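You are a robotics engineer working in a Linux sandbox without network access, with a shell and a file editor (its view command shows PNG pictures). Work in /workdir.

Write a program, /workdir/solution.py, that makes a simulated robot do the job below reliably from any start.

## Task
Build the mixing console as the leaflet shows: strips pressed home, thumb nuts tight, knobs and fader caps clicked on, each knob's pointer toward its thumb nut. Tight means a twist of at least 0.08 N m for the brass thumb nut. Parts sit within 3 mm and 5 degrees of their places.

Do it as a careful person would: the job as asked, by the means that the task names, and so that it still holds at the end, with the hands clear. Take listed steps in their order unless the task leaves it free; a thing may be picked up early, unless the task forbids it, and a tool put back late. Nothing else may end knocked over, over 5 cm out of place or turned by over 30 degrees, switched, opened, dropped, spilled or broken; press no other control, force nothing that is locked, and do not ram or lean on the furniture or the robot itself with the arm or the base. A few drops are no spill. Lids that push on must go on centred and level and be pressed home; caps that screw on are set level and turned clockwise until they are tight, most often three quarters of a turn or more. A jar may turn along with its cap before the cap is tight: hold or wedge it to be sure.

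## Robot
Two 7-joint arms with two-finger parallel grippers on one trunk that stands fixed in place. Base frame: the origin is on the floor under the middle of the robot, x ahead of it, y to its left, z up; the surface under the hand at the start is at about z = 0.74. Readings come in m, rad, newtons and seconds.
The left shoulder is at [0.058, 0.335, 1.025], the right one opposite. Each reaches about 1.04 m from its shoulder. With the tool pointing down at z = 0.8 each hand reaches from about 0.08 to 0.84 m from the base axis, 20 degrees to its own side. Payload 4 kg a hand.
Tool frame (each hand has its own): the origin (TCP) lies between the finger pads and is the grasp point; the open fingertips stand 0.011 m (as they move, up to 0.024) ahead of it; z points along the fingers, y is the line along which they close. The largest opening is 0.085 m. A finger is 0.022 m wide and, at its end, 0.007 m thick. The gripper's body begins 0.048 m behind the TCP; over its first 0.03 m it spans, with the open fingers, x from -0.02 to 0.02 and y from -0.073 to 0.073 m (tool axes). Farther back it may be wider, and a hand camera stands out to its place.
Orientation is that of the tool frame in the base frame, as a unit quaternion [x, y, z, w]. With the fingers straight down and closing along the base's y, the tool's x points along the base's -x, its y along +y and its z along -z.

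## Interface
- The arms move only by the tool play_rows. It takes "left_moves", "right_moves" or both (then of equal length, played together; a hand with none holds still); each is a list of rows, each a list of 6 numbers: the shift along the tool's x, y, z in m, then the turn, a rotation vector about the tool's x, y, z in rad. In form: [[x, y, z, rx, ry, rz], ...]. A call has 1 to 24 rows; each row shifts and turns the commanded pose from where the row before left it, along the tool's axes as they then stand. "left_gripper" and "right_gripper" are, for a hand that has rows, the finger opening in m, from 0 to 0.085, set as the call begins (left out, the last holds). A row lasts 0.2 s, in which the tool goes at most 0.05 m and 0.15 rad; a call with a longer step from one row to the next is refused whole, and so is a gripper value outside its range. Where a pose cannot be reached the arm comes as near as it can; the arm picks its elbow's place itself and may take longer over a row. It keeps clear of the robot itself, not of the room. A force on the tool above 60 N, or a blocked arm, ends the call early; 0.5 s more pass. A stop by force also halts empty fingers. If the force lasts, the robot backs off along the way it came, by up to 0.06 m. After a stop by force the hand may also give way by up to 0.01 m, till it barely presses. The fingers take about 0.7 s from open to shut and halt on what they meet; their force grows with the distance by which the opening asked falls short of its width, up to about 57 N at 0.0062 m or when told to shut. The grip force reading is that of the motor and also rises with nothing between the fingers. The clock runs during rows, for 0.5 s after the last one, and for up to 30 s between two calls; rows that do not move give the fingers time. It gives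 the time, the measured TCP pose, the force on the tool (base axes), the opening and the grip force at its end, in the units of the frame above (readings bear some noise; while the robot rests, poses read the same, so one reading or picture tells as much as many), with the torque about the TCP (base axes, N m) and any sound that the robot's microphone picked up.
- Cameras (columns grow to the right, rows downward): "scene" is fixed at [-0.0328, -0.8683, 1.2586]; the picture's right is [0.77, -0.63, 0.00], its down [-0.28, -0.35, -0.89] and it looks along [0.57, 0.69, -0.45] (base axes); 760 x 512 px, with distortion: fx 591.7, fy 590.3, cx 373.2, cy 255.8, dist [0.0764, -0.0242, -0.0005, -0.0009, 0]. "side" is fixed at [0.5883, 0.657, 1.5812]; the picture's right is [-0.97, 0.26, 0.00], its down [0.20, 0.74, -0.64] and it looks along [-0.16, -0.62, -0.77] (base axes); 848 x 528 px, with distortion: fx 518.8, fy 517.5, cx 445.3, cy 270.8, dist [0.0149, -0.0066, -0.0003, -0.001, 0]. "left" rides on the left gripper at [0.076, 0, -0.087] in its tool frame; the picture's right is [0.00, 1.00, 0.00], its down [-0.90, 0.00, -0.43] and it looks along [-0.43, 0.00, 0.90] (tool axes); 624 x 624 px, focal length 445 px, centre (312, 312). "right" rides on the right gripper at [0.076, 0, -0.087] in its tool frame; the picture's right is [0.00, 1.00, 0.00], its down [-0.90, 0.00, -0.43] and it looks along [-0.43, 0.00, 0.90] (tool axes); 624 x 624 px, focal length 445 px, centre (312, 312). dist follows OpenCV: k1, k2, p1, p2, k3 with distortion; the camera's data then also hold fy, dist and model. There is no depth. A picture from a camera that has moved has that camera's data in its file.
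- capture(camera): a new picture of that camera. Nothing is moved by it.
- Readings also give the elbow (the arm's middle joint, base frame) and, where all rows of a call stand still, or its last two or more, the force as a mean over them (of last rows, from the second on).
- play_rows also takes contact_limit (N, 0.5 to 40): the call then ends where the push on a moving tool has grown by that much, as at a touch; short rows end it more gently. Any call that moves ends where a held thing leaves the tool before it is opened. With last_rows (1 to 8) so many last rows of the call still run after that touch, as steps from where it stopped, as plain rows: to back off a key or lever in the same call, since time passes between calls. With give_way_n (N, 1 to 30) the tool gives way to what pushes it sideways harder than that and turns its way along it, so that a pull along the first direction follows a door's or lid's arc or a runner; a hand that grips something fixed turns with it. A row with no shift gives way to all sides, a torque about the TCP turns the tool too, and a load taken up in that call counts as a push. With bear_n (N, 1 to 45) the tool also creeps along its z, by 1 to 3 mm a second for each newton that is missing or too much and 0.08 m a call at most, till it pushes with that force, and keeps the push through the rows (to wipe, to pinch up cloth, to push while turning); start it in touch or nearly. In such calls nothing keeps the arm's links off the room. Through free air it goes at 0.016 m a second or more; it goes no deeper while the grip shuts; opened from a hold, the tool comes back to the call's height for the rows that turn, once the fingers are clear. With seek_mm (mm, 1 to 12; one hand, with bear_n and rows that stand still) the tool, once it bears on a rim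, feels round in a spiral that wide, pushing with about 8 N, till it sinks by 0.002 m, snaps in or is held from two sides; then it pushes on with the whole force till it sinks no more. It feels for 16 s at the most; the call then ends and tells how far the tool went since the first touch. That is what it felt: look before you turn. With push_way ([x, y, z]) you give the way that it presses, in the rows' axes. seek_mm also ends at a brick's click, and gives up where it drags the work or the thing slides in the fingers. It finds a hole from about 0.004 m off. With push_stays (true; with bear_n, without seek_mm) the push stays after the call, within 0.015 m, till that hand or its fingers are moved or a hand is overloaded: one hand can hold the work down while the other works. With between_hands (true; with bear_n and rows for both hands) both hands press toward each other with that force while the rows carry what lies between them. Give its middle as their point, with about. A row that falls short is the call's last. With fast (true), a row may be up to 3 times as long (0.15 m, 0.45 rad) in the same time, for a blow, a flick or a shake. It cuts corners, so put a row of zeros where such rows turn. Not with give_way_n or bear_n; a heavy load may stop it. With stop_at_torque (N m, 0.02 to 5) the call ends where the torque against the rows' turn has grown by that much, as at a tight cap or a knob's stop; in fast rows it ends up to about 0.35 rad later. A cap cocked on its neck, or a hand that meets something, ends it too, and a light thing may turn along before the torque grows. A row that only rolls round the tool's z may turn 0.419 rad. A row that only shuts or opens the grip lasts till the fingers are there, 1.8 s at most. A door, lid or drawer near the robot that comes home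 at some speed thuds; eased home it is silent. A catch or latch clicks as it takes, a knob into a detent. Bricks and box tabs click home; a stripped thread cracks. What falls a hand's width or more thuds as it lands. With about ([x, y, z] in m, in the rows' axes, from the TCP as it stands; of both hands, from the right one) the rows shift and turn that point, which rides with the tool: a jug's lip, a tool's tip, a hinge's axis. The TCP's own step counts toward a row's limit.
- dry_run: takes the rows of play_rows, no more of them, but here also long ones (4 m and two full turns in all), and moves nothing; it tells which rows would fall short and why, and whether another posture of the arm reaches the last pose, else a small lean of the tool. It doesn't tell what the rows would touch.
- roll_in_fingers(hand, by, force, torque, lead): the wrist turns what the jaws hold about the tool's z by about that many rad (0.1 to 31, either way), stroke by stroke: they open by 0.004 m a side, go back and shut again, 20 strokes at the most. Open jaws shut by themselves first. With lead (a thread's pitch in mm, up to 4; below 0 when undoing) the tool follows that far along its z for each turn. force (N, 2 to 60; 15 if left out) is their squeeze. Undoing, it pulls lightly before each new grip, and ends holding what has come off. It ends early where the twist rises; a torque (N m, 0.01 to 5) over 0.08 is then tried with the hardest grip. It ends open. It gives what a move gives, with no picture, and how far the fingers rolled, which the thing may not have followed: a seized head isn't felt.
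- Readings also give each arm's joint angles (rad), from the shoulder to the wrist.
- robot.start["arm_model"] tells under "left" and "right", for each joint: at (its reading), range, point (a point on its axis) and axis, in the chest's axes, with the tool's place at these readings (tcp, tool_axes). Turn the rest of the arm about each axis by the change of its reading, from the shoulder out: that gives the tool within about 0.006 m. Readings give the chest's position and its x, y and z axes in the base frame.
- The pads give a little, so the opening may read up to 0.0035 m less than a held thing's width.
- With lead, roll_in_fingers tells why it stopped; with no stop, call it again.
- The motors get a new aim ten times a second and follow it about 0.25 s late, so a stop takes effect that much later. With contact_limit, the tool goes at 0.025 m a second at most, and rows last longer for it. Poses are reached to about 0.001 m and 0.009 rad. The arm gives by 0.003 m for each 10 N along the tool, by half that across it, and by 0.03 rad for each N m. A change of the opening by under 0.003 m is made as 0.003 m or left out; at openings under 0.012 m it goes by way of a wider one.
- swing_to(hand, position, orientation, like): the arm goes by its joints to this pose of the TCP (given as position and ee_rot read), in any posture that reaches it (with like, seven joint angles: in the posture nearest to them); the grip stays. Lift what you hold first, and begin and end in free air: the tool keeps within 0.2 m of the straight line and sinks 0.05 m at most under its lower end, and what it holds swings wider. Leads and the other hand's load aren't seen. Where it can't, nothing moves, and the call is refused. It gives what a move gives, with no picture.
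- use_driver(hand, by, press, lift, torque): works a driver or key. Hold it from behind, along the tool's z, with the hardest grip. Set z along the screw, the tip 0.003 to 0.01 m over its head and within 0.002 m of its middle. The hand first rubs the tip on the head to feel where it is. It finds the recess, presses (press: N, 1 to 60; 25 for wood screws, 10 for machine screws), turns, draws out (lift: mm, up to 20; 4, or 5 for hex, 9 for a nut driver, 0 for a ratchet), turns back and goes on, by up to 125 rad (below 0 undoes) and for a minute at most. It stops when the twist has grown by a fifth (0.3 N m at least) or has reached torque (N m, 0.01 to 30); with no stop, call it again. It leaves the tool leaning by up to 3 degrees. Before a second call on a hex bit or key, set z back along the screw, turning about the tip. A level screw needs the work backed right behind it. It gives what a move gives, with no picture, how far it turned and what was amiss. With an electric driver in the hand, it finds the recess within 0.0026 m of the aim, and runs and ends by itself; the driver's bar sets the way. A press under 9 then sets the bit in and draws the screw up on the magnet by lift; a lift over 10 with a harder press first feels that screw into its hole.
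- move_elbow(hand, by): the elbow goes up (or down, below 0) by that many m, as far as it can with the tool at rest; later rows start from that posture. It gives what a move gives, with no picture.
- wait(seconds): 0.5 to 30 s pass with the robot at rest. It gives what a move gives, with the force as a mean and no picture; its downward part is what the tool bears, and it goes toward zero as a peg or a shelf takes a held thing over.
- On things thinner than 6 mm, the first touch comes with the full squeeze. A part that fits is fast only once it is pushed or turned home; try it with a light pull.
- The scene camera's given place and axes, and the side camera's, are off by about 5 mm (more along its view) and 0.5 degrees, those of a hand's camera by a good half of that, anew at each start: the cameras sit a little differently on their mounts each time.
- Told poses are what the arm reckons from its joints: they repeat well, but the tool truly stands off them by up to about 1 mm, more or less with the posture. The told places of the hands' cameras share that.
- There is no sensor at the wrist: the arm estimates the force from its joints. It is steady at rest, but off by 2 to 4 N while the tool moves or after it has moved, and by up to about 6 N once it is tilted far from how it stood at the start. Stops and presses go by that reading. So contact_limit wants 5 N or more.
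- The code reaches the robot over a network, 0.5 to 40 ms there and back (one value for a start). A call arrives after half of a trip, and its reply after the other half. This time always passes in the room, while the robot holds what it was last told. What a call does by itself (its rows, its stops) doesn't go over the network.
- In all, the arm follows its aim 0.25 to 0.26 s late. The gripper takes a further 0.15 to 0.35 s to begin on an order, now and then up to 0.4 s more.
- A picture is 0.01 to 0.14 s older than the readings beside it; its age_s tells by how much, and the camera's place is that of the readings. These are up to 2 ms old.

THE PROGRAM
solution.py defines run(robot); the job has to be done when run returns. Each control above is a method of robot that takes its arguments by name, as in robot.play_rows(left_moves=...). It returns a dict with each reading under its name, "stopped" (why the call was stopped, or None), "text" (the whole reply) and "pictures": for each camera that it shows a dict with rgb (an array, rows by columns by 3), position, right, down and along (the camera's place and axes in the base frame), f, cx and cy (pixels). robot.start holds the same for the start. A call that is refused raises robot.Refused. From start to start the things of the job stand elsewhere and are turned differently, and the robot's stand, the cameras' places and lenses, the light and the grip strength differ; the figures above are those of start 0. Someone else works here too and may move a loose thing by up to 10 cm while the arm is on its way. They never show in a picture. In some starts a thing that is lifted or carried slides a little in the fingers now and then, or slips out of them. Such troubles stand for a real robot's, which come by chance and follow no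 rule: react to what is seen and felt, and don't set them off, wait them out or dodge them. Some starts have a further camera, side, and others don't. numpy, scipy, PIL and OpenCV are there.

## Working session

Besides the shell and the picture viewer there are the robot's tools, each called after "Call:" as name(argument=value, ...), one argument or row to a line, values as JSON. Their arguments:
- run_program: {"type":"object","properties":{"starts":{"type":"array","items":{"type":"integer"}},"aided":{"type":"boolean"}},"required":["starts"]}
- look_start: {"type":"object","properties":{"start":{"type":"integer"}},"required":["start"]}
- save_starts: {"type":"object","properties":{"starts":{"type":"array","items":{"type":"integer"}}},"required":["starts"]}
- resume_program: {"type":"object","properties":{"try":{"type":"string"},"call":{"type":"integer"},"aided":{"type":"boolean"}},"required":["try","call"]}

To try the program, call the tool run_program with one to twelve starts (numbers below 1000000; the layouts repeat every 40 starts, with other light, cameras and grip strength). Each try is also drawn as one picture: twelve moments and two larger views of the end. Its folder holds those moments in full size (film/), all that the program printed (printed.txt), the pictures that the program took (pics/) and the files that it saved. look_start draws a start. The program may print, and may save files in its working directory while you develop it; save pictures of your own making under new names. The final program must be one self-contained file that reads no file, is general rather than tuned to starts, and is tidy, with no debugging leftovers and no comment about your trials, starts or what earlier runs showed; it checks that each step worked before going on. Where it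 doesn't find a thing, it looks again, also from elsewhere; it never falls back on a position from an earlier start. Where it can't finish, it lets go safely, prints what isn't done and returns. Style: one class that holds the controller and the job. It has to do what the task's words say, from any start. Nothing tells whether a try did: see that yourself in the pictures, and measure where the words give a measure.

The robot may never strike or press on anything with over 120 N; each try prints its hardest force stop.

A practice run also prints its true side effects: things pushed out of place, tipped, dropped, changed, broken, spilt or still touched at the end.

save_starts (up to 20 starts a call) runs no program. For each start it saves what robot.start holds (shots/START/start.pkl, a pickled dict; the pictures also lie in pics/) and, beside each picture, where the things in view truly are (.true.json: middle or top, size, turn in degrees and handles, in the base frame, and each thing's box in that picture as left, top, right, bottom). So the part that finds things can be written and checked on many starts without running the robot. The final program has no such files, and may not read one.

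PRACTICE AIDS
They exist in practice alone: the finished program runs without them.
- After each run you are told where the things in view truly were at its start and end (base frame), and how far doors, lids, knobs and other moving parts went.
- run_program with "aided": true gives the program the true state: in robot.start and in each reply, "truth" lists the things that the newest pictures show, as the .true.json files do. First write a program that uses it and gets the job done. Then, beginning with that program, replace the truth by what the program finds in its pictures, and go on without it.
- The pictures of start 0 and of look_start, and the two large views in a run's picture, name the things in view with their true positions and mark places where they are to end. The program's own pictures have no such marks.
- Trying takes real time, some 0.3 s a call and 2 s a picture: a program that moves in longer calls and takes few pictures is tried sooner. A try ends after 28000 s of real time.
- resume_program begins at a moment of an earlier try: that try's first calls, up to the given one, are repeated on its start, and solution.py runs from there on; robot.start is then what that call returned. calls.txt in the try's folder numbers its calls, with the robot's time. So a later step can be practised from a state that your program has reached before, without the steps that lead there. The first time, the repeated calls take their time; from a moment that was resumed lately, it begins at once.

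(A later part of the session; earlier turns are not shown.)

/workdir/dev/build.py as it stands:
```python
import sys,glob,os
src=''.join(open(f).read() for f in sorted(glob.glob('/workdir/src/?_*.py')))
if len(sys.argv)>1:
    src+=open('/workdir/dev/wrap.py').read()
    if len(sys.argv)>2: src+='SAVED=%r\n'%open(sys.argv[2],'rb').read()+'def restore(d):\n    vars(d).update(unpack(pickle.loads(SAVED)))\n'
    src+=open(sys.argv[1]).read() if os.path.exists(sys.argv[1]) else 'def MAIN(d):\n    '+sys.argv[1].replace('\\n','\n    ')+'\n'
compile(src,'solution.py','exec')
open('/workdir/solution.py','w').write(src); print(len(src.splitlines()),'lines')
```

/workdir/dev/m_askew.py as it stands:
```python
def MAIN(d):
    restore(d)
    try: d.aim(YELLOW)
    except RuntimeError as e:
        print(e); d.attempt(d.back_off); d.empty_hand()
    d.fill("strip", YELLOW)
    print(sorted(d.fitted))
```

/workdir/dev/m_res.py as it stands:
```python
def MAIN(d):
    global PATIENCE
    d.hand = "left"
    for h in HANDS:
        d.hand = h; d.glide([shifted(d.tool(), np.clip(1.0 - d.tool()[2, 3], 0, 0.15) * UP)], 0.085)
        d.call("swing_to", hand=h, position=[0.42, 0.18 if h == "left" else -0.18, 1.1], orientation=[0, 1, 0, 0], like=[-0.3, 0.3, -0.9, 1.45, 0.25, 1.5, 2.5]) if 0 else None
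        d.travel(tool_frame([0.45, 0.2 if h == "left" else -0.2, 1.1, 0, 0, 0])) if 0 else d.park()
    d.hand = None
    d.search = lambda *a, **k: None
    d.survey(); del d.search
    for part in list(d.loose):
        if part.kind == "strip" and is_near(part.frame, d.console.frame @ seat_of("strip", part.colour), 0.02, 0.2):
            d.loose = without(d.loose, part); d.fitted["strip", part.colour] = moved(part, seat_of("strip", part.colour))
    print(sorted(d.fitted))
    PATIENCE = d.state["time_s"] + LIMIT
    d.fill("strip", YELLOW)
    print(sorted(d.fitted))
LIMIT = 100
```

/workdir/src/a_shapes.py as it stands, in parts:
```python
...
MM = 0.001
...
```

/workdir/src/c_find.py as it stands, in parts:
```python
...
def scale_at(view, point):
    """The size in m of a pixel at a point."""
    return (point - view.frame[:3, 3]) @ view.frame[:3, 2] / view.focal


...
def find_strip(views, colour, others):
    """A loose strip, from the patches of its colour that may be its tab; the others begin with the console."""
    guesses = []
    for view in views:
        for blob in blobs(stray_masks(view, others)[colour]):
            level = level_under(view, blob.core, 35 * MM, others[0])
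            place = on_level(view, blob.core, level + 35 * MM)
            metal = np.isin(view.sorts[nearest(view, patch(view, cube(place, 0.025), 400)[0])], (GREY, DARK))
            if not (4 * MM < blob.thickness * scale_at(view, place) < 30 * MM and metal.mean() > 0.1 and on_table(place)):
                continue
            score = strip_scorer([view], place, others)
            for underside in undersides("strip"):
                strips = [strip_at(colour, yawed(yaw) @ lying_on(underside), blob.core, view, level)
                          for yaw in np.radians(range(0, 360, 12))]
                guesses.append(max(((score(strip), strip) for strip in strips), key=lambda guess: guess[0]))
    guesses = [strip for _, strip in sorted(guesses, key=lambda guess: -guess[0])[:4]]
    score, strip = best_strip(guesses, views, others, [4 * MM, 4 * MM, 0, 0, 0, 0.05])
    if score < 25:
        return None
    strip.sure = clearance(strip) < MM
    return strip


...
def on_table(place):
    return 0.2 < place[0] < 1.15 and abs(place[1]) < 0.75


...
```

```bash
cd /workdir; python3 - <<'E'
p='src/c_find.py'
s=open(p).read()
old="""            if not (4 * MM < blob.thickness * scale_at(view, place) < 30 * MM and metal.mean() > 0.1 and on_table(place)):
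                continue
"""
new="""            thickness = blob.thickness * scale_at(view, place)
            if not (4 * MM < thickness < 30 * MM and metal.mean() > 0.1 and on_table(place)):
                continue
"""
assert old in s
open(p,'w').write(s.replace(old,new))
E
python3 dev/build.py dev/m_res.py; cat src/b_vision.py; cat dev/wrap.py
```

```text
2152 lines


# Seeing

# Typical tones (red/green, blue/green) of each kind of pixel, in light, sheen and shade.
SWATCHES = ((TABLE, 0.0, 0.0), (TABLE, 0.08, -0.14), (GREY, -0.12, 0.27), (WOOD, 0.22, 0.07),
            (RED, 0.9, 0.13), (RED, 0.52, 0.17), (YELLOW, 0.0, -0.55), (YELLOW, 0.15, -0.7),
            (GREEN, -0.6, -0.12), (GREEN, -0.42, 0.03), (BLUE, -0.5, 0.7), (BLUE, -0.36, 0.55))


def tones_of(rgb):
    logs = np.log(rgb + 10.0)
    return np.stack([logs.mean(-1), logs[..., 0] - logs[..., 1], logs[..., 2] - logs[..., 1]], -1)


def told_camera(picture):
    left, _, right = np.linalg.svd(np.array([picture["right"], picture["down"], picture["along"]]).T)
    return pose(left @ right, picture["position"])


def table_tone(pictures):
    """The table top's tone in one camera: that of most of the bright, warm pixels in its middle."""
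    tones = np.vstack([tones_of(p["rgb"][150:375:3, ::3].astype(np.float32)).reshape(-1, 3) for p in pictures])
    tones = tones[(tones[:, 2] < -0.15) & (tones[:, 0] > np.median(tones[:, 0]) - 0.15)]
    return np.median(tones, axis=0)


def make_view(picture, mount, tone, hand):
    """A picture with its camera's pose, each pixel's tone and sort, and the hand that shows in it."""
    rgb = picture["rgb"].astype(np.float32)
    smooth = tones_of(cv2.GaussianBlur(rgb, (0, 0), 0.7)) - tone
    swatches = np.array(SWATCHES)
    closest = ((smooth[..., None, 1:] - swatches[:, 1:]) ** 2).sum(-1).argmin(-1)
    sorts = swatches[closest, 0].astype(np.uint8)
    sorts[np.isin(sorts, (TABLE, GREY)) & (smooth[..., 0] < -0.75)] = DARK
    return SimpleNamespace(rgb=rgb, tones=smooth, sorts=sorts, frame=told_camera(picture) @ mount, hand=hand,
                           focal=picture["f"], centre=np.array([picture["cx"], picture["cy"]]) - 0.5,
                           size=np.array(rgb.shape[1::-1]))


def project(view, points):
    local = (points - view.frame[:3, 3]) @ view.frame[:3, :3]
    return local[..., :2] / np.maximum(local[..., 2:], 1e-3) * view.focal + view.centre


def rays_through(view, pixels):
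    flat = (pixels - view.centre) / view.focal
    return unit(np.concatenate([flat, np.ones_like(flat[..., :1])], -1)) @ view.frame[:3, :3].T


def on_level(view, pixels, height):
    rays, eye = rays_through(view, pixels), view.frame[:3, 3]
    return eye + rays * (height - eye[2]) / np.minimum(rays[..., 2:], -1e-3)


def inside(view, pixels, margin=0):
    return ((pixels >= margin) & (pixels <= view.size - 1 - margin)).all(-1)


def sample(image, pixels):
    pixels = pixels.astype(np.float32)
    return cv2.remap(image, pixels[..., 0], pixels[..., 1], cv2.INTER_LINEAR, borderMode=cv2.BORDER_REPLICATE)


def nearest(view, pixels):
    """The indices of the view's pixels that are nearest to some places in it."""
    return tuple(np.round(np.clip(pixels.reshape(-1, 2), 0, view.size - 1)).astype(int).T[::-1])


def visible_share(view, thing, others):
    """The share of a thing that is in the picture and not behind other things or the fingers."""
    eye, points = view.frame[:3, 3], apply(thing.frame, thing.shape.surface[::3])
    length = cast(eye, unit(points - eye), [view.hand, *others])[0]
    return np.mean(inside(view, project(view, points), 2) & (length > np.linalg.norm(points - eye, axis=1) - 2 * MM))


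def contour(thing, eye):
    """A thing's edge points and their directions, with the sides of its cylinders as the eye sees them."""
    form, local_eye = thing.shape, apply(inverse(thing.frame), eye)
    points, tangents = [form.edges], [form.tangents]
    for solid in form.solids[(form.solids[:, 6] > 0) & (form.solids[:, 5] > 3 * MM)]:
        toward = local_eye[:2] - solid[:2]
        spread = np.arccos(min(1.0, solid[3] / np.linalg.norm(toward)))
        run = np.outer(np.linspace(-0.8, 0.8, 8) * solid[5], UP)
        for angle in np.arctan2(toward[1], toward[0]) + np.array([-spread, spread]):
            points.append(solid[:3] + solid[3] * np.array([np.cos(angle), np.sin(angle), 0]) + run)
            tangents.append(np.tile(UP, (len(run), 1)))
    return apply(thing.frame, np.vstack(points)), np.vstack(tangents) @ thing.frame[:3, :3].T


def find_edges(view, group, others, reach):
    """Looks across each visible edge of some things for the change of paint that belongs there."""
    eye = view.frame[:3, 3]
    points, tangents = (np.vstack(a) for a in zip(*(contour(thing, eye) for thing in group)))
    pixels = project(view, points)
    along = unit(project(view, points + 0.1 * MM * tangents) - pixels)
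    keep = inside(view, pixels, reach + 3)
    points, pixels, along = points[keep], pixels[keep], along[keep]
    across = along[:, ::-1] * [1, -1]
    scene = [*group, view.hand, *others]
    probes = pixels + np.array([0.0, -1.0, 1.0, -4.0, 4.0])[:, None, None] * across
    length, paint, _ = (a.reshape(5, -1) for a in cast(eye, rays_through(view, probes.reshape(-1, 2)), scene))
    expected = (TONES[paint[2]] - TONES[paint[1]]) * [0.4, 1, 1]
    keep = ((length[0] > np.linalg.norm(points - eye, axis=1) - 0.7 * MM) & (paint != HAND).all(0)
            & ~np.isin(paint[1:3], (WOOD, MIRROR)).any(0) & (np.linalg.norm(expected, axis=1) > 0.19))
    points, pixels, along, across, expected = (a[keep] for a in (points, pixels, along, across, expected))
    if len(points) == 0:
        return SimpleNamespace(points=points, across=across, found=pixels, good=keep[keep])
    steps = np.arange(-reach - 1, reach + 1.01, 0.5)
    line = pixels[:, None] + steps[:, None] * across[:, None]
    rgb = sum(sample(view.rgb, line + side * along[:, None]) for side in (-1, 0, 1)) / 3
    tones = tones_of(rgb) * [0.4, 1, 1]
    change = tones[:, 4:] - tones[:, :-4]
    wanted = np.einsum("nsk,nk->ns", change, unit(expected))
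    agreement = np.clip(wanted / (np.linalg.norm(change, axis=2) + 0.02), 0, 1)
    sharpness = np.linalg.norm(rgb[:, 3:-1] - rgb[:, 1:-3], axis=2)
    steps, rows = steps[2:-2], np.arange(len(points))
    response = np.sqrt(np.maximum(wanted, 0) * sharpness) * agreement * np.exp(-0.5 * (steps / reach) ** 2)
    best = response.argmax(1)
    window = np.abs(steps - steps[best, None]) <= 1.5
    weight = np.maximum(sharpness - 0.5 * np.max(sharpness * window, axis=1, keepdims=True), 0) * window + 1e-9 * window
    offset = (weight * steps).sum(1) / weight.sum(1)
    strong = wanted[rows, best] > np.maximum(0.04, 0.1 * np.linalg.norm(expected, axis=1))
    good = strong & (np.abs(offset) < reach - 0.4)
    return SimpleNamespace(points=points, across=across, found=pixels + offset[:, None] * across, good=good)


def fit_edges(views, group, others, slack, reaches=(10, 5, 3), axes=np.eye(3), mount_slack=(0,) * 6):
    """Moves a group of things as one until their edges lie on those in the views.

    The slack tells how far it may be off: three shifts and three turns along the given axes.
    With mount_slack the views' common camera mount is corrected too.  The result holds the first
    thing's frame, that correction, and the number and share of the edge points that agree.
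    """
    pivot = middle(group[0])
    stiffness = np.diag(1 / (np.r_[slack, mount_slack] + 1e-7) ** 2)
    state = np.zeros(12)

    def placed():
        turn = rotation(axes @ state[3:6])
        motion = pose(turn, pivot + axes @ state[:3] - turn @ pivot)
        mount = pose(rotation(state[9:]), state[6:9])
        return motion, mount, [moved(view, view.frame @ mount) for view in views]

    for reach in reaches:
        motion, mount, cameras = placed()
        edges = [find_edges(view, [moved(t, motion @ t.frame) for t in group], others, reach) for view in cameras]
        anchors = [apply(inverse(motion), e.points[e.good]) for e in edges]
        for scale in (reach / 2, reach / 4, reach / 6, reach / 6):
            motion, mount, cameras = placed()
            rows, errors = [], []
            for view, edge, anchor in zip(cameras, edges, anchors):
                points, across, turn = apply(motion, anchor), edge.across[edge.good], view.frame[:3, :3]
                local = (points - view.frame[:3, 3]) @ turn
                pull = np.c_[across, -(across * local[:, :2]).sum(1) / local[:, 2]] * view.focal / local[:, 2:]
                push = pull @ turn.T
                rows.append(np.c_[push @ axes, np.cross(points - pivot, push) @ axes, -pull, -np.cross(local, pull)])
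                errors.append(((edge.found[edge.good] - project(view, points)) * across).sum(1))
            rows, errors = np.vstack(rows), np.concatenate(errors)
            weighted = rows.T * (0.5 / (1 + (errors / scale) ** 2))
            normal = weighted @ rows + stiffness
            state += np.linalg.solve(normal, weighted @ errors - stiffness @ state)
    motion, mount, _ = placed()
    count = int(np.sum(np.abs(errors) < 1.2))
    return SimpleNamespace(frame=motion @ group[0].frame, mount=mount, count=count, shift=state[:6],
                           share=count / max(1, sum(len(e.points) for e in edges)),
                           doubt=np.sqrt(np.diag(np.linalg.inv(normal)))[:6])


import pickle, time, traceback, sys
np.set_printoptions(suppress=True, linewidth=220, precision=1)
LOG = open("log.txt", "w")
def log(*a):
    print(*a, file=LOG); LOG.flush()
def yaw_of(f): return np.degrees(np.arctan2(-f[0, 1], f[1, 1]))
def brief(f): return "[%.1f %.1f %.1f|%.1f t%.1f]" % (*(f[:3, 3] * 1000), yaw_of(f), np.degrees(np.arccos(min(1, abs(f[2, 2])))))
def pack(t):
    if isinstance(t, SimpleNamespace): return {k: pack(v) for k, v in vars(t).items() if k != "shape"} | {"_thing": 1}
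    if isinstance(t, list): return [pack(x) for x in t]
    if isinstance(t, dict): return {k: pack(v) for k, v in t.items()}
    return t
def unpack(t):
    if isinstance(t, dict) and "_thing" in t: return SimpleNamespace(**{k: unpack(v) for k, v in t.items() if k != "_thing"}, **({"shape": shape(t["kind"], t["colour"])} if "kind" in t else {}))
    if isinstance(t, list): return [unpack(x) for x in t]
    if isinstance(t, dict): return {k: unpack(v) for k, v in t.items()}
    return t
_fit_edges = fit_edges
def fit_edges(views, group, others, slack, *a, **k):
    r = _fit_edges(views, group, others, slack, *a, **k)
    log("      fit", group[0].kind, r.shift * 1000, r.count, "%.2f" % r.share)
    return r
class Dev(ConsoleBuilder):
    calls = 0; pics = 0; t0 = time.time()
    def snapshot(self): return pack({k: v for k, v in vars(self).items() if k not in ("robot", "state") and not callable(v)})
    def call(self, control, **a):
        r = super().call(control, **a); self.calls += 1; h = self.hand
        extra = [l[:110] for l in r["text"].split("\n") if l and not l.startswith(("left", "right", "chest", "time_s", "truth"))]
        log("   c%d t%.0f %s n%d %s" % (self.calls, r["time_s"], h[0], len(a.get(h + "_moves", [])), "L" if "contact_limit" in a else ""), brief(self.tool()), "w%.1f" % (r[h + "_width"] * 1000), self.force(), "q%.1f,%.1f,%.1f r%.2f/%.2f" % (*r[h + "_joint angles"][:3], self.roll(h), posture(h, self.tool()).roll), extra or "")
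        return r
    def picture(self):
        o = self.robot.capture(camera=self.hand); p = o["pictures"][self.hand]; self.calls += 1; self.pics += 1
        hand = make_thing("hand", self.opening(), self.tool())
        pickle.dump(dict(pic={k: v for k, v in p.items() if k != "rgb"}, png=cv2.imencode(".png", p["rgb"])[1], tool=self.tool(), opening=self.opening(), state=self.snapshot(), truth=o.get("truth"), by=sys._getframe(2).f_code.co_name), open("v%03d.pkl" % self.pics, "wb"))
        log("   c%d PIC v%03d" % (self.calls, self.pics), sys._getframe(2).f_code.co_name)
        return p, hand
    def bring(self, kind, bay):
        log("== bring", kind, COLOURS[bay], "call", self.calls, "real %.0f" % (time.time() - self.t0))
        pickle.dump(self.snapshot(), open("s%04d.pkl" % self.calls, "wb"))
        try: return super().bring(kind, bay)
        except Exception as e:
            log("!! ", repr(e)); raise
    def pick(self, part, plan):
        log(" pick", part.kind, brief(part.frame), plan.hand, "tool", brief(part.frame @ plan.grasp.frame), "rest", None if plan.rest is None else brief(plan.rest))
        r = super().pick(part, plan)
        if not r: log(" REPLAN")
        return r
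    def aim(self, bay):
        g = super().aim(bay)
        log("  aim", None if g is None else (brief(g), "held", brief(self.held.frame)))
        return g
    def inspect(self, part):
        log(" INSPECT", part.kind, part.colour, brief(part.frame), part.sure, "%.2f" % part.doubt)
        n = list(self.loose); super().inspect(part)
        log(" inspected", [(p.kind, p.colour, brief(p.frame)) for p in self.loose if not any(p is q for q in n)])
    def take_in(self, views):
        n = list(self.loose); t = time.process_time(); super().take_in(views)
        d = lambda a, b: [(p.kind, p.colour, brief(p.frame), bool(p.sure), round(p.doubt, 2)) for p in a if not any(p is q for q in b)]
        if d(n, self.loose) or d(self.loose, n): log("  take_in %.1fs" % (time.process_time() - t), "-", d(n, self.loose), "+", d(self.loose, n))
    def examine(self, part):
        r = super().examine(part); log("  examine", r and brief(r.frame)); return r
    def attempt(self, action, *arguments):
        def logged(*a):
            try: return action(*a)
            except Exception as e:
                log("!! attempt", action.__name__, repr(e))
                if not isinstance(e, RuntimeError): log(traceback.format_exc())
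                raise
        return super().attempt(logged, *arguments)
    def twist(self, frame, width, angle):
        log(" TWIST %.1f" % np.degrees(angle)); print("twist %.1f" % np.degrees(angle)); return super().twist(frame, width, angle)
    def drag(self, part):
        log(" DRAG", part.kind, brief(part.frame)); r = super().drag(part); log(" dragged", r, brief(part.frame)); print("drag", r); return r
    def straighten(self):
        log(" STRAIGHTEN"); return super().straighten()
    def press_top(self, part):
        log(" PRESS_TOP"); return super().press_top(part)
    def survey(self):
        super().survey()
        log("survey", brief(self.console.frame), self.leaflet and brief(self.leaflet.frame), len(self.loose), {h: (m[:3, 3] * 1000, rotation_vector(m[:3, :3]) * 1000) for h, m in self.mounts.items()})
        pickle.dump(self.snapshot(), open("map.pkl", "wb"))
        print("survey", len(self.loose), "t", self.state["time_s"], "real %.0f" % (time.time() - self.t0))
def run(robot):
    d = Dev(robot)
    try:
        MAIN(d)
    except Exception:
        log(traceback.format_exc()); print(traceback.format_exc()[-700:])
    print("t", d.state["time_s"], "real %.0f" % (time.time() - d.t0), "calls", d.calls)
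```

Call:
resume_program(
  try="036_start5396",
  call=83,
  aided=true,
)

```text
start 5396: the program ran to its end; ended at 389 s after 115 calls; force stops 0; side effects: none; picture: runs/041_start5396/film.png
truly, at the start (base frame, m): console frame middle [0.594, 0.104, 0.772], turned -87.0 degrees; red channel strip middle [0.459, -0.297, 0.76], turned 82.0 degrees; yellow channel strip middle [0.599, 0.287, 0.772], turned -93.0 degrees; green channel strip middle [0.525, 0.396, 0.772], turned -67.0 degrees; blue channel strip middle [0.57, -0.096, 0.772], turned -110.0 degrees; brass thumb nut middle [0.76, -0.005, 0.747], turned 92.0 degrees; brass thumb nut middle [0.605, -0.349, 0.747], turned -154.0 degrees; brass thumb nut middle [0.391, 0.242, 0.747], turned -143.0 degrees; brass thumb nut middle [0.544, 0.49, 0.747], turned 13.0 degrees; large red knob middle [0.608, 0.589, 0.749], turned 151.0 degrees; large yellow knob middle [0.451, -0.204, 0.749], turned 11.0 degrees; large green knob middle [0.681, -0.297, 0.749], turned -167.0 degrees; large blue knob middle [0.74, 0.307, 0.749], turned -69.0 degrees; small red knob middle [0.57, 0.589, 0.749], turned 3.0 degrees; small yellow knob middle [0.703, -0.344, 0.749], turned 158.0 degrees; small green knob middle [0.806, -0.293, 0.749], turned -122.0 degrees
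truly, at the end (base frame, m): console frame middle [0.594, 0.104, 0.772], turned -87.0 degrees; red channel strip middle [0.598, 0.195, 0.783], turned -87.0 degrees; yellow channel strip middle [0.6, 0.153, 0.783], turned -87.0 degrees; green channel strip middle [0.525, 0.396, 0.772], turned -67.0 degrees; blue channel strip middle [0.57, -0.096, 0.772], turned -110.0 degrees; brass thumb nut middle [0.76, -0.005, 0.747], turned 92.0 degrees; brass thumb nut middle [0.605, -0.349, 0.747], turned -154.0 degrees; brass thumb nut middle [0.391, 0.242, 0.747], turned -143.0 degrees; brass thumb nut middle [0.544, 0.49, 0.747], turned 13.0 degrees; large red knob middle [0.608, 0.589, 0.749], turned 151.0 degrees; large yellow knob middle [0.451, -0.204, 0.749], turned 11.0 degrees; large green knob middle [0.681, -0.297, 0.749], turned -167.0 degrees; large blue knob middle [0.74, 0.307, 0.749], turned -69.0 degrees; small red knob middle [0.57, 0.589, 0.749], turned 3.0 degrees; small yellow knob middle [0.703, -0.344, 0.749], turned 158.0 degrees; small green knob middle [0.806, -0.293, 0.749], turned -122.0 degrees
survey 22 t 219.9 real 89
[]
yellow strip: the strip has slipped
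[('strip', 2)]
t 389.1 real 275 calls 115
```

```bash
cd /workdir; python3 dev/build.py dev/m_askew.py dev/s5396.pkl; grep -v "fit " runs/040_start5312/log.txt | cut -c1-220 | head -90
```

```text
2144 lines
   c95 PIC v024 aim
   c96 t171 l n1  [417.6 70.6 886.6|-89.0 t0.2] w6.6 [-0.5  1.8 -2.2] q1.3,0.7,1.1 r-1.55/-2.22 
   c97 t175 l n16  [582.0 328.3 900.9|-69.6 t0.2] w0.0 [-0.9 -1.2 -0.6] q0.6,0.8,1.1 r-1.34/-1.94 ['stopped in row 16 (left hand): the held thing left the tool; the commanded pose is now the measured one']
!! attempt put_aside RuntimeError('the strip has slipped')
   c98 t178 l n10  [463.5 83.5 1051.4|-91.5 t0.2] w85.0 [ 0.9 -0.3 -0.4] q1.2,0.6,1.2 r-1.63/-2.10 
   c99 PIC v025 look_at
  take_in 1.1s - [] + [('strip', 2, '[414.2 126.7 809.6|-0.0 t84.0]', False, 0.0)]
== bring strip yellow call 99 real 105
 INSPECT strip 2 [414.2 126.7 809.6|-0.0 t84.0] False 0.00
   c100 t181 l n4  [467.8 104.4 975.3|-89.1 t0.3] w85.0 [0.8 0.2 0. ] q1.2,0.6,1.1 r-1.57/-2.10 
   c101 PIC v026 look_at
   c102 t186 l n18  [468.6 104.3 975.6|150.5 t0.0] w85.0 [ 0.8 -0.3  0. ] q0.9,0.5,0.6 r0.26/0.00 
   c103 PIC v027 look_at
   c104 t190 l n18  [467.6 103.3 975.4|30.4 t0.2] w85.0 [-0.1 -1.1 -0.9] q0.6,0.4,0.1 r2.14/2.09 
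   c105 PIC v028 look_at
 inspected []
   c106 t200 l n24  [542.8 250.8 992.0|-152.5 t0.4] w85.0 [-0.2  0.1  0.1] q0.7,0.6,0.9 r-0.26/-0.65 
   c107 t203 l n13  [581.4 328.8 999.6|-60.5 t0.5] w85.0 [-0.3 -3.  -1.7] q0.6,0.8,1.2 r-1.54/-2.09 
   c108 PIC v029 look_at
  take_in 1.7s - [('large knob', 1, '[749.8 368.0 740.0|132.0 t0.0]', True, np.float64(0.27))] + [('strip', 2, '[436.5 203.5 809.6|-72.7 t84.0]', False, 0.0), ('large knob', 1, '[750.8 367.6 740.0|135.0 t0.0]', True, np.
 INSPECT strip 2 [436.5 203.5 809.6|-72.7 t84.0] False 0.00
   c109 t207 l n8  [430.8 144.5 976.5|-86.6 t0.4] w85.0 [ 0.9  0.3 -0.9] q1.3,0.6,1.3 r-1.50/-2.10 
   c110 PIC v030 look_at
   c111 t211 l n18  [430.6 145.6 974.9|152.9 t0.1] w85.0 [ 1.7 -0.8 -0.4] q1.0,0.4,0.7 r0.29/-0.00 
   c112 PIC v031 look_at
   c113 t216 l n18  [430.9 145.5 974.5|32.9 t0.2] w85.0 [-0.4 -0.4  0. ] q0.7,0.3,0.3 r2.21/2.10 
   c114 PIC v032 look_at
 inspected []
   c115 t225 l n21  [582.3 328.2 1000.1|179.2 t0.2] w85.0 [-0.6 -2.1  0.4] q0.5,0.6,0.9 r0.39/0.00 
   c116 PIC v033 look_at
  take_in 2.2s - [('cap', 3, '[473.5 326.4 740.0|143.1 t0.0]', True, np.float64(0.26)), ('nut', None, '[668.0 378.3 740.0|-0.0 t0.0]', True, np.float64(0.27))] + [('strip', 2, '[510.4 472.3 740.0|19.0 t0.0]', True, 0.0),
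 pick strip [510.4 472.3 740.0|19.0 t0.0] left tool [517.9 450.6 811.3|109.0 t0.0] rest None
   c117 t231 l n12  [517.4 450.9 882.0|109.0 t0.1] w20.3 [ 1.4  0.2 -0.4] q0.1,0.6,0.5 r1.81/1.49 
   c118 PIC v034 examine
  examine [510.8 473.6 740.0|18.6 t0.1]
   c119 t232 l n2  [518.5 452.4 856.2|108.6 t0.2] w20.3 [ 0.6 -1.  -0.4] q0.1,0.6,0.5 r1.84/1.49 
   c120 t233 l n1  [517.8 452.1 833.1|108.6 t0.5] w20.3 [-1.  -0.4  0.4] q0.1,0.7,0.5 r1.88/1.51 
   c121 t234 l n1  [518.6 451.4 833.2|108.6 t0.1] w20.3 [-2.1  0.3 -1.1] q0.1,0.7,0.5 r1.87/1.49 
   c122 t235 l n1  [517.7 452.4 833.3|108.6 t0.1] w20.7 [-1.5  0.2 -1.4] q0.1,0.7,0.5 r1.87/1.49 
   c123 t236 l n6 L [517.5 451.4 811.1|108.6 t0.3] w20.3 [-0.9  0.   1.5] q0.0,0.7,0.5 r1.90/1.51 
   c124 t238 l n1  [517.6 451.4 811.2|108.6 t0.4] w6.6 [-0.7 -0.1  1.4] q0.0,0.7,0.5 r1.90/1.51 
   c125 t239 l n3 L [518.1 451.8 831.3|108.6 t0.4] w6.6 [-0.2  0.8 -3.7] q0.1,0.7,0.5 r1.87/1.51 
   c126 t243 l n18  [416.2 67.5 894.5|91.3 t0.2] w6.6 [ 0.  -0.5 -0.2] q1.0,0.5,0.5 r1.18/0.90 
   c127 t245 l n5 L [417.1 68.3 867.7|91.3 t0.2] w6.6 [ 0.   1.7 -1.3] q0.9,0.5,0.4 r1.20/0.91 
   c128 PIC v035 aim
  aim ('[416.4 68.7 820.8|91.2 t0.3]', 'held', '[-23.6 -1.0 70.8|89.9 t0.3]')
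   c129 t246 l n1  [416.2 69.3 862.9|90.8 t0.6] w6.6 [ 0.9  0.3 -2.2] q0.9,0.5,0.4 r1.22/0.93 
   c130 t247 l n1  [416.9 68.1 863.4|91.3 t0.6] w6.6 [ 0.2  0.5 -3. ] q0.9,0.5,0.4 r1.21/0.92 
   c131 t248 l n1  [415.9 68.9 862.7|91.3 t0.1] w6.6 [ 1.3  0.6 -2.6] q0.9,0.6,0.4 r1.20/0.91 
   c132 t250 l n11 L [416.7 68.4 822.5|91.3 t0.0] w6.6 [-0.1  0.9  3. ] q0.9,0.6,0.4 r1.23/0.91 
   c133 t251 l n1  [417.0 68.2 822.4|91.3 t0.0] w6.6 [-0.4  0.9  7. ] q0.9,0.6,0.4 r1.23/0.91 
   c134 t252 l n1  [417.1 67.9 822.4|91.5 t0.1] w6.6 [-0.4  1.3 12.3] q0.9,0.6,0.4 r1.23/0.91 
   c135 t252 l n1  [417.1 67.4 821.9|91.5 t0.1] w6.6 [-1.5  1.8 18.8] q0.9,0.6,0.4 r1.24/0.90 
   c136 t253 l n1  [416.8 68.1 821.2|91.3 t0.5] w6.6 [-3.9  1.8 24.4] q0.9,0.6,0.4 r1.25/0.91 ['heard: snap']
   c137 t254 l n1  [416.8 68.1 821.2|91.3 t0.4] w6.6 [-1.3  0.2  6. ] q0.9,0.6,0.4 r1.25/0.92 
   c138 t255 l n1  [416.8 68.2 821.3|91.3 t0.4] w15.2 [ 0.4 -0.9 -0.5] q0.9,0.6,0.4 r1.25/0.92 
   c139 t256 l n1  [415.9 68.7 862.7|91.3 t0.5] w15.2 [ 0.7 -0.2 -1. ] q0.9,0.5,0.4 r1.20/0.92 
   c140 PIC v036 check_seat
```

Call:
resume_program(
  try="037_start5396",
  call=80,
  aided=true,
)

```text
start 5396: the program ran to its end; ended at 299 s after 88 calls; force stops 0; side effects: none; picture: runs/042_start5396/film.png
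truly, at the start (base frame, m): console frame middle [0.594, 0.104, 0.772], turned -87.0 degrees; red channel strip middle [0.459, -0.297, 0.76], turned 82.0 degrees; yellow channel strip middle [0.599, 0.287, 0.772], turned -93.0 degrees; green channel strip middle [0.525, 0.396, 0.772], turned -67.0 degrees; blue channel strip middle [0.57, -0.096, 0.772], turned -110.0 degrees; brass thumb nut middle [0.76, -0.005, 0.747], turned 92.0 degrees; brass thumb nut middle [0.605, -0.349, 0.747], turned -154.0 degrees; brass thumb nut middle [0.391, 0.242, 0.747], turned -143.0 degrees; brass thumb nut middle [0.544, 0.49, 0.747], turned 13.0 degrees; large red knob middle [0.608, 0.589, 0.749], turned 151.0 degrees; large yellow knob middle [0.451, -0.204, 0.749], turned 11.0 degrees; large green knob middle [0.681, -0.297, 0.749], turned -167.0 degrees; large blue knob middle [0.74, 0.307, 0.749], turned -69.0 degrees; small red knob middle [0.57, 0.589, 0.749], turned 3.0 degrees; small yellow knob middle [0.703, -0.344, 0.749], turned 158.0 degrees; small green knob middle [0.806, -0.293, 0.749], turned -122.0 degrees
truly, at the end (base frame, m): console frame middle [0.594, 0.104, 0.772], turned -87.0 degrees; red channel strip middle [0.598, 0.195, 0.783], turned -87.0 degrees; yellow channel strip middle [0.6, 0.153, 0.783], turned -87.0 degrees; green channel strip middle [0.525, 0.396, 0.772], turned -67.0 degrees; blue channel strip middle [0.57, -0.096, 0.772], turned -110.0 degrees; brass thumb nut middle [0.76, -0.005, 0.747], turned 92.0 degrees; brass thumb nut middle [0.605, -0.349, 0.747], turned -154.0 degrees; brass thumb nut middle [0.391, 0.242, 0.747], turned -143.0 degrees; brass thumb nut middle [0.544, 0.49, 0.747], turned 13.0 degrees; large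 red knob middle [0.608, 0.589, 0.749], turned 151.0 degrees; large yellow knob middle [0.451, -0.204, 0.749], turned 11.0 degrees; large green knob middle [0.681, -0.297, 0.749], turned -167.0 degrees; large blue knob middle [0.74, 0.307, 0.749], turned -69.0 degrees; small red knob middle [0.57, 0.589, 0.749], turned 3.0 degrees; small yellow knob middle [0.703, -0.344, 0.749], turned 158.0 degrees; small green knob middle [0.806, -0.293, 0.749], turned -122.0 degrees
the strip sits askew in the fingers
yellow strip: the strip has slipped
[('strip', 1), ('strip', 2)]
t 299.3 real 251 calls 169
```

```bash
cd /workdir; python3 dev/build.py; awk 'length>120' solution.py | wc -l; cp solution.py dev/solution_043.py; grep -n "print(" solution.py; python3 -c "
for s in (6001,6043,6086,6129,6171,6214,6257,6300,6343,6392,6436,6478): print(s, s%40)"; cat dev/chk.py; cat dev/sheet3.py
```

```text
2043 lines
0
2014:            print(f"{name_of(*seat)}: {trouble}" if seat else trouble)
2039:        print("Not done: " + ", ".join(undone) if undone else "The console is built.")
6001 1
6043 3
6086 6
6129 9
6171 11
6214 14
6257 17
6300 20
6343 23
6392 32
6436 36
6478 38
import sys,numpy as np
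# per line: start, console x y yaw, then x y yaw of 4 strips, x y of 4 nuts, x y yaw of 4 large and 3 small knobs (mm, degrees)
BX=[-90,-48,-6,36]
for line in sys.stdin:
    v=[float(t) for t in line.split()]
    if not v: continue
    s,c,yaw,v=int(v[0]),np.array(v[1:3]),v[3],v[4:]
    st,nu,kn=np.reshape(v[:12],(4,3)),np.reshape(v[12:20],(4,2)),np.reshape(v[20:],(7,3))
    def err(a):
        R=np.array([[np.cos(a),-np.sin(a)],[np.sin(a),np.cos(a)]]); L=lambda p:(p-c)@R
        n=L(nu); n=n[np.argsort(n[:,0])]
        e=np.vstack([L(st[:,:2])-[[x,9] for x in BX],n-[[x,85] for x in BX],L(kn[:4,:2])-[[x,50.2] for x in BX],L(kn[4:,:2])-[[x,18] for x in BX[:3]]])
        return np.linalg.norm(e,axis=1).max()
    print(s,'worst place %.1f mm'%err(np.radians(yaw)),'worst turn %.0f deg'%np.abs(np.r_[st[:,2],kn[:,2]]-yaw).max())
import sys,glob,cv2,numpy as np
run=sys.argv[1]; starts=sys.argv[2:]
ims=[]
for s in starts:
    fs=sorted(glob.glob(f'/workdir/runs/{run}_start{s}/pics/*.png'),key=lambda f:int(f.split('/')[-1].split('_')[0]))
    im=cv2.resize(cv2.imread(fs[-1])[:560],None,fx=0.72,fy=0.72,interpolation=cv2.INTER_AREA)
    cv2.putText(im,s,(8,28),0,0.8,(255,0,255),2); ims.append(im)
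while len(ims)%4: ims.append(np.zeros_like(ims[0]))
cv2.imwrite(f'/workdir/pics/last_{run}.png',np.vstack([np.hstack(ims[k:k+4]) for k in range(0,len(ims),4)]))
```

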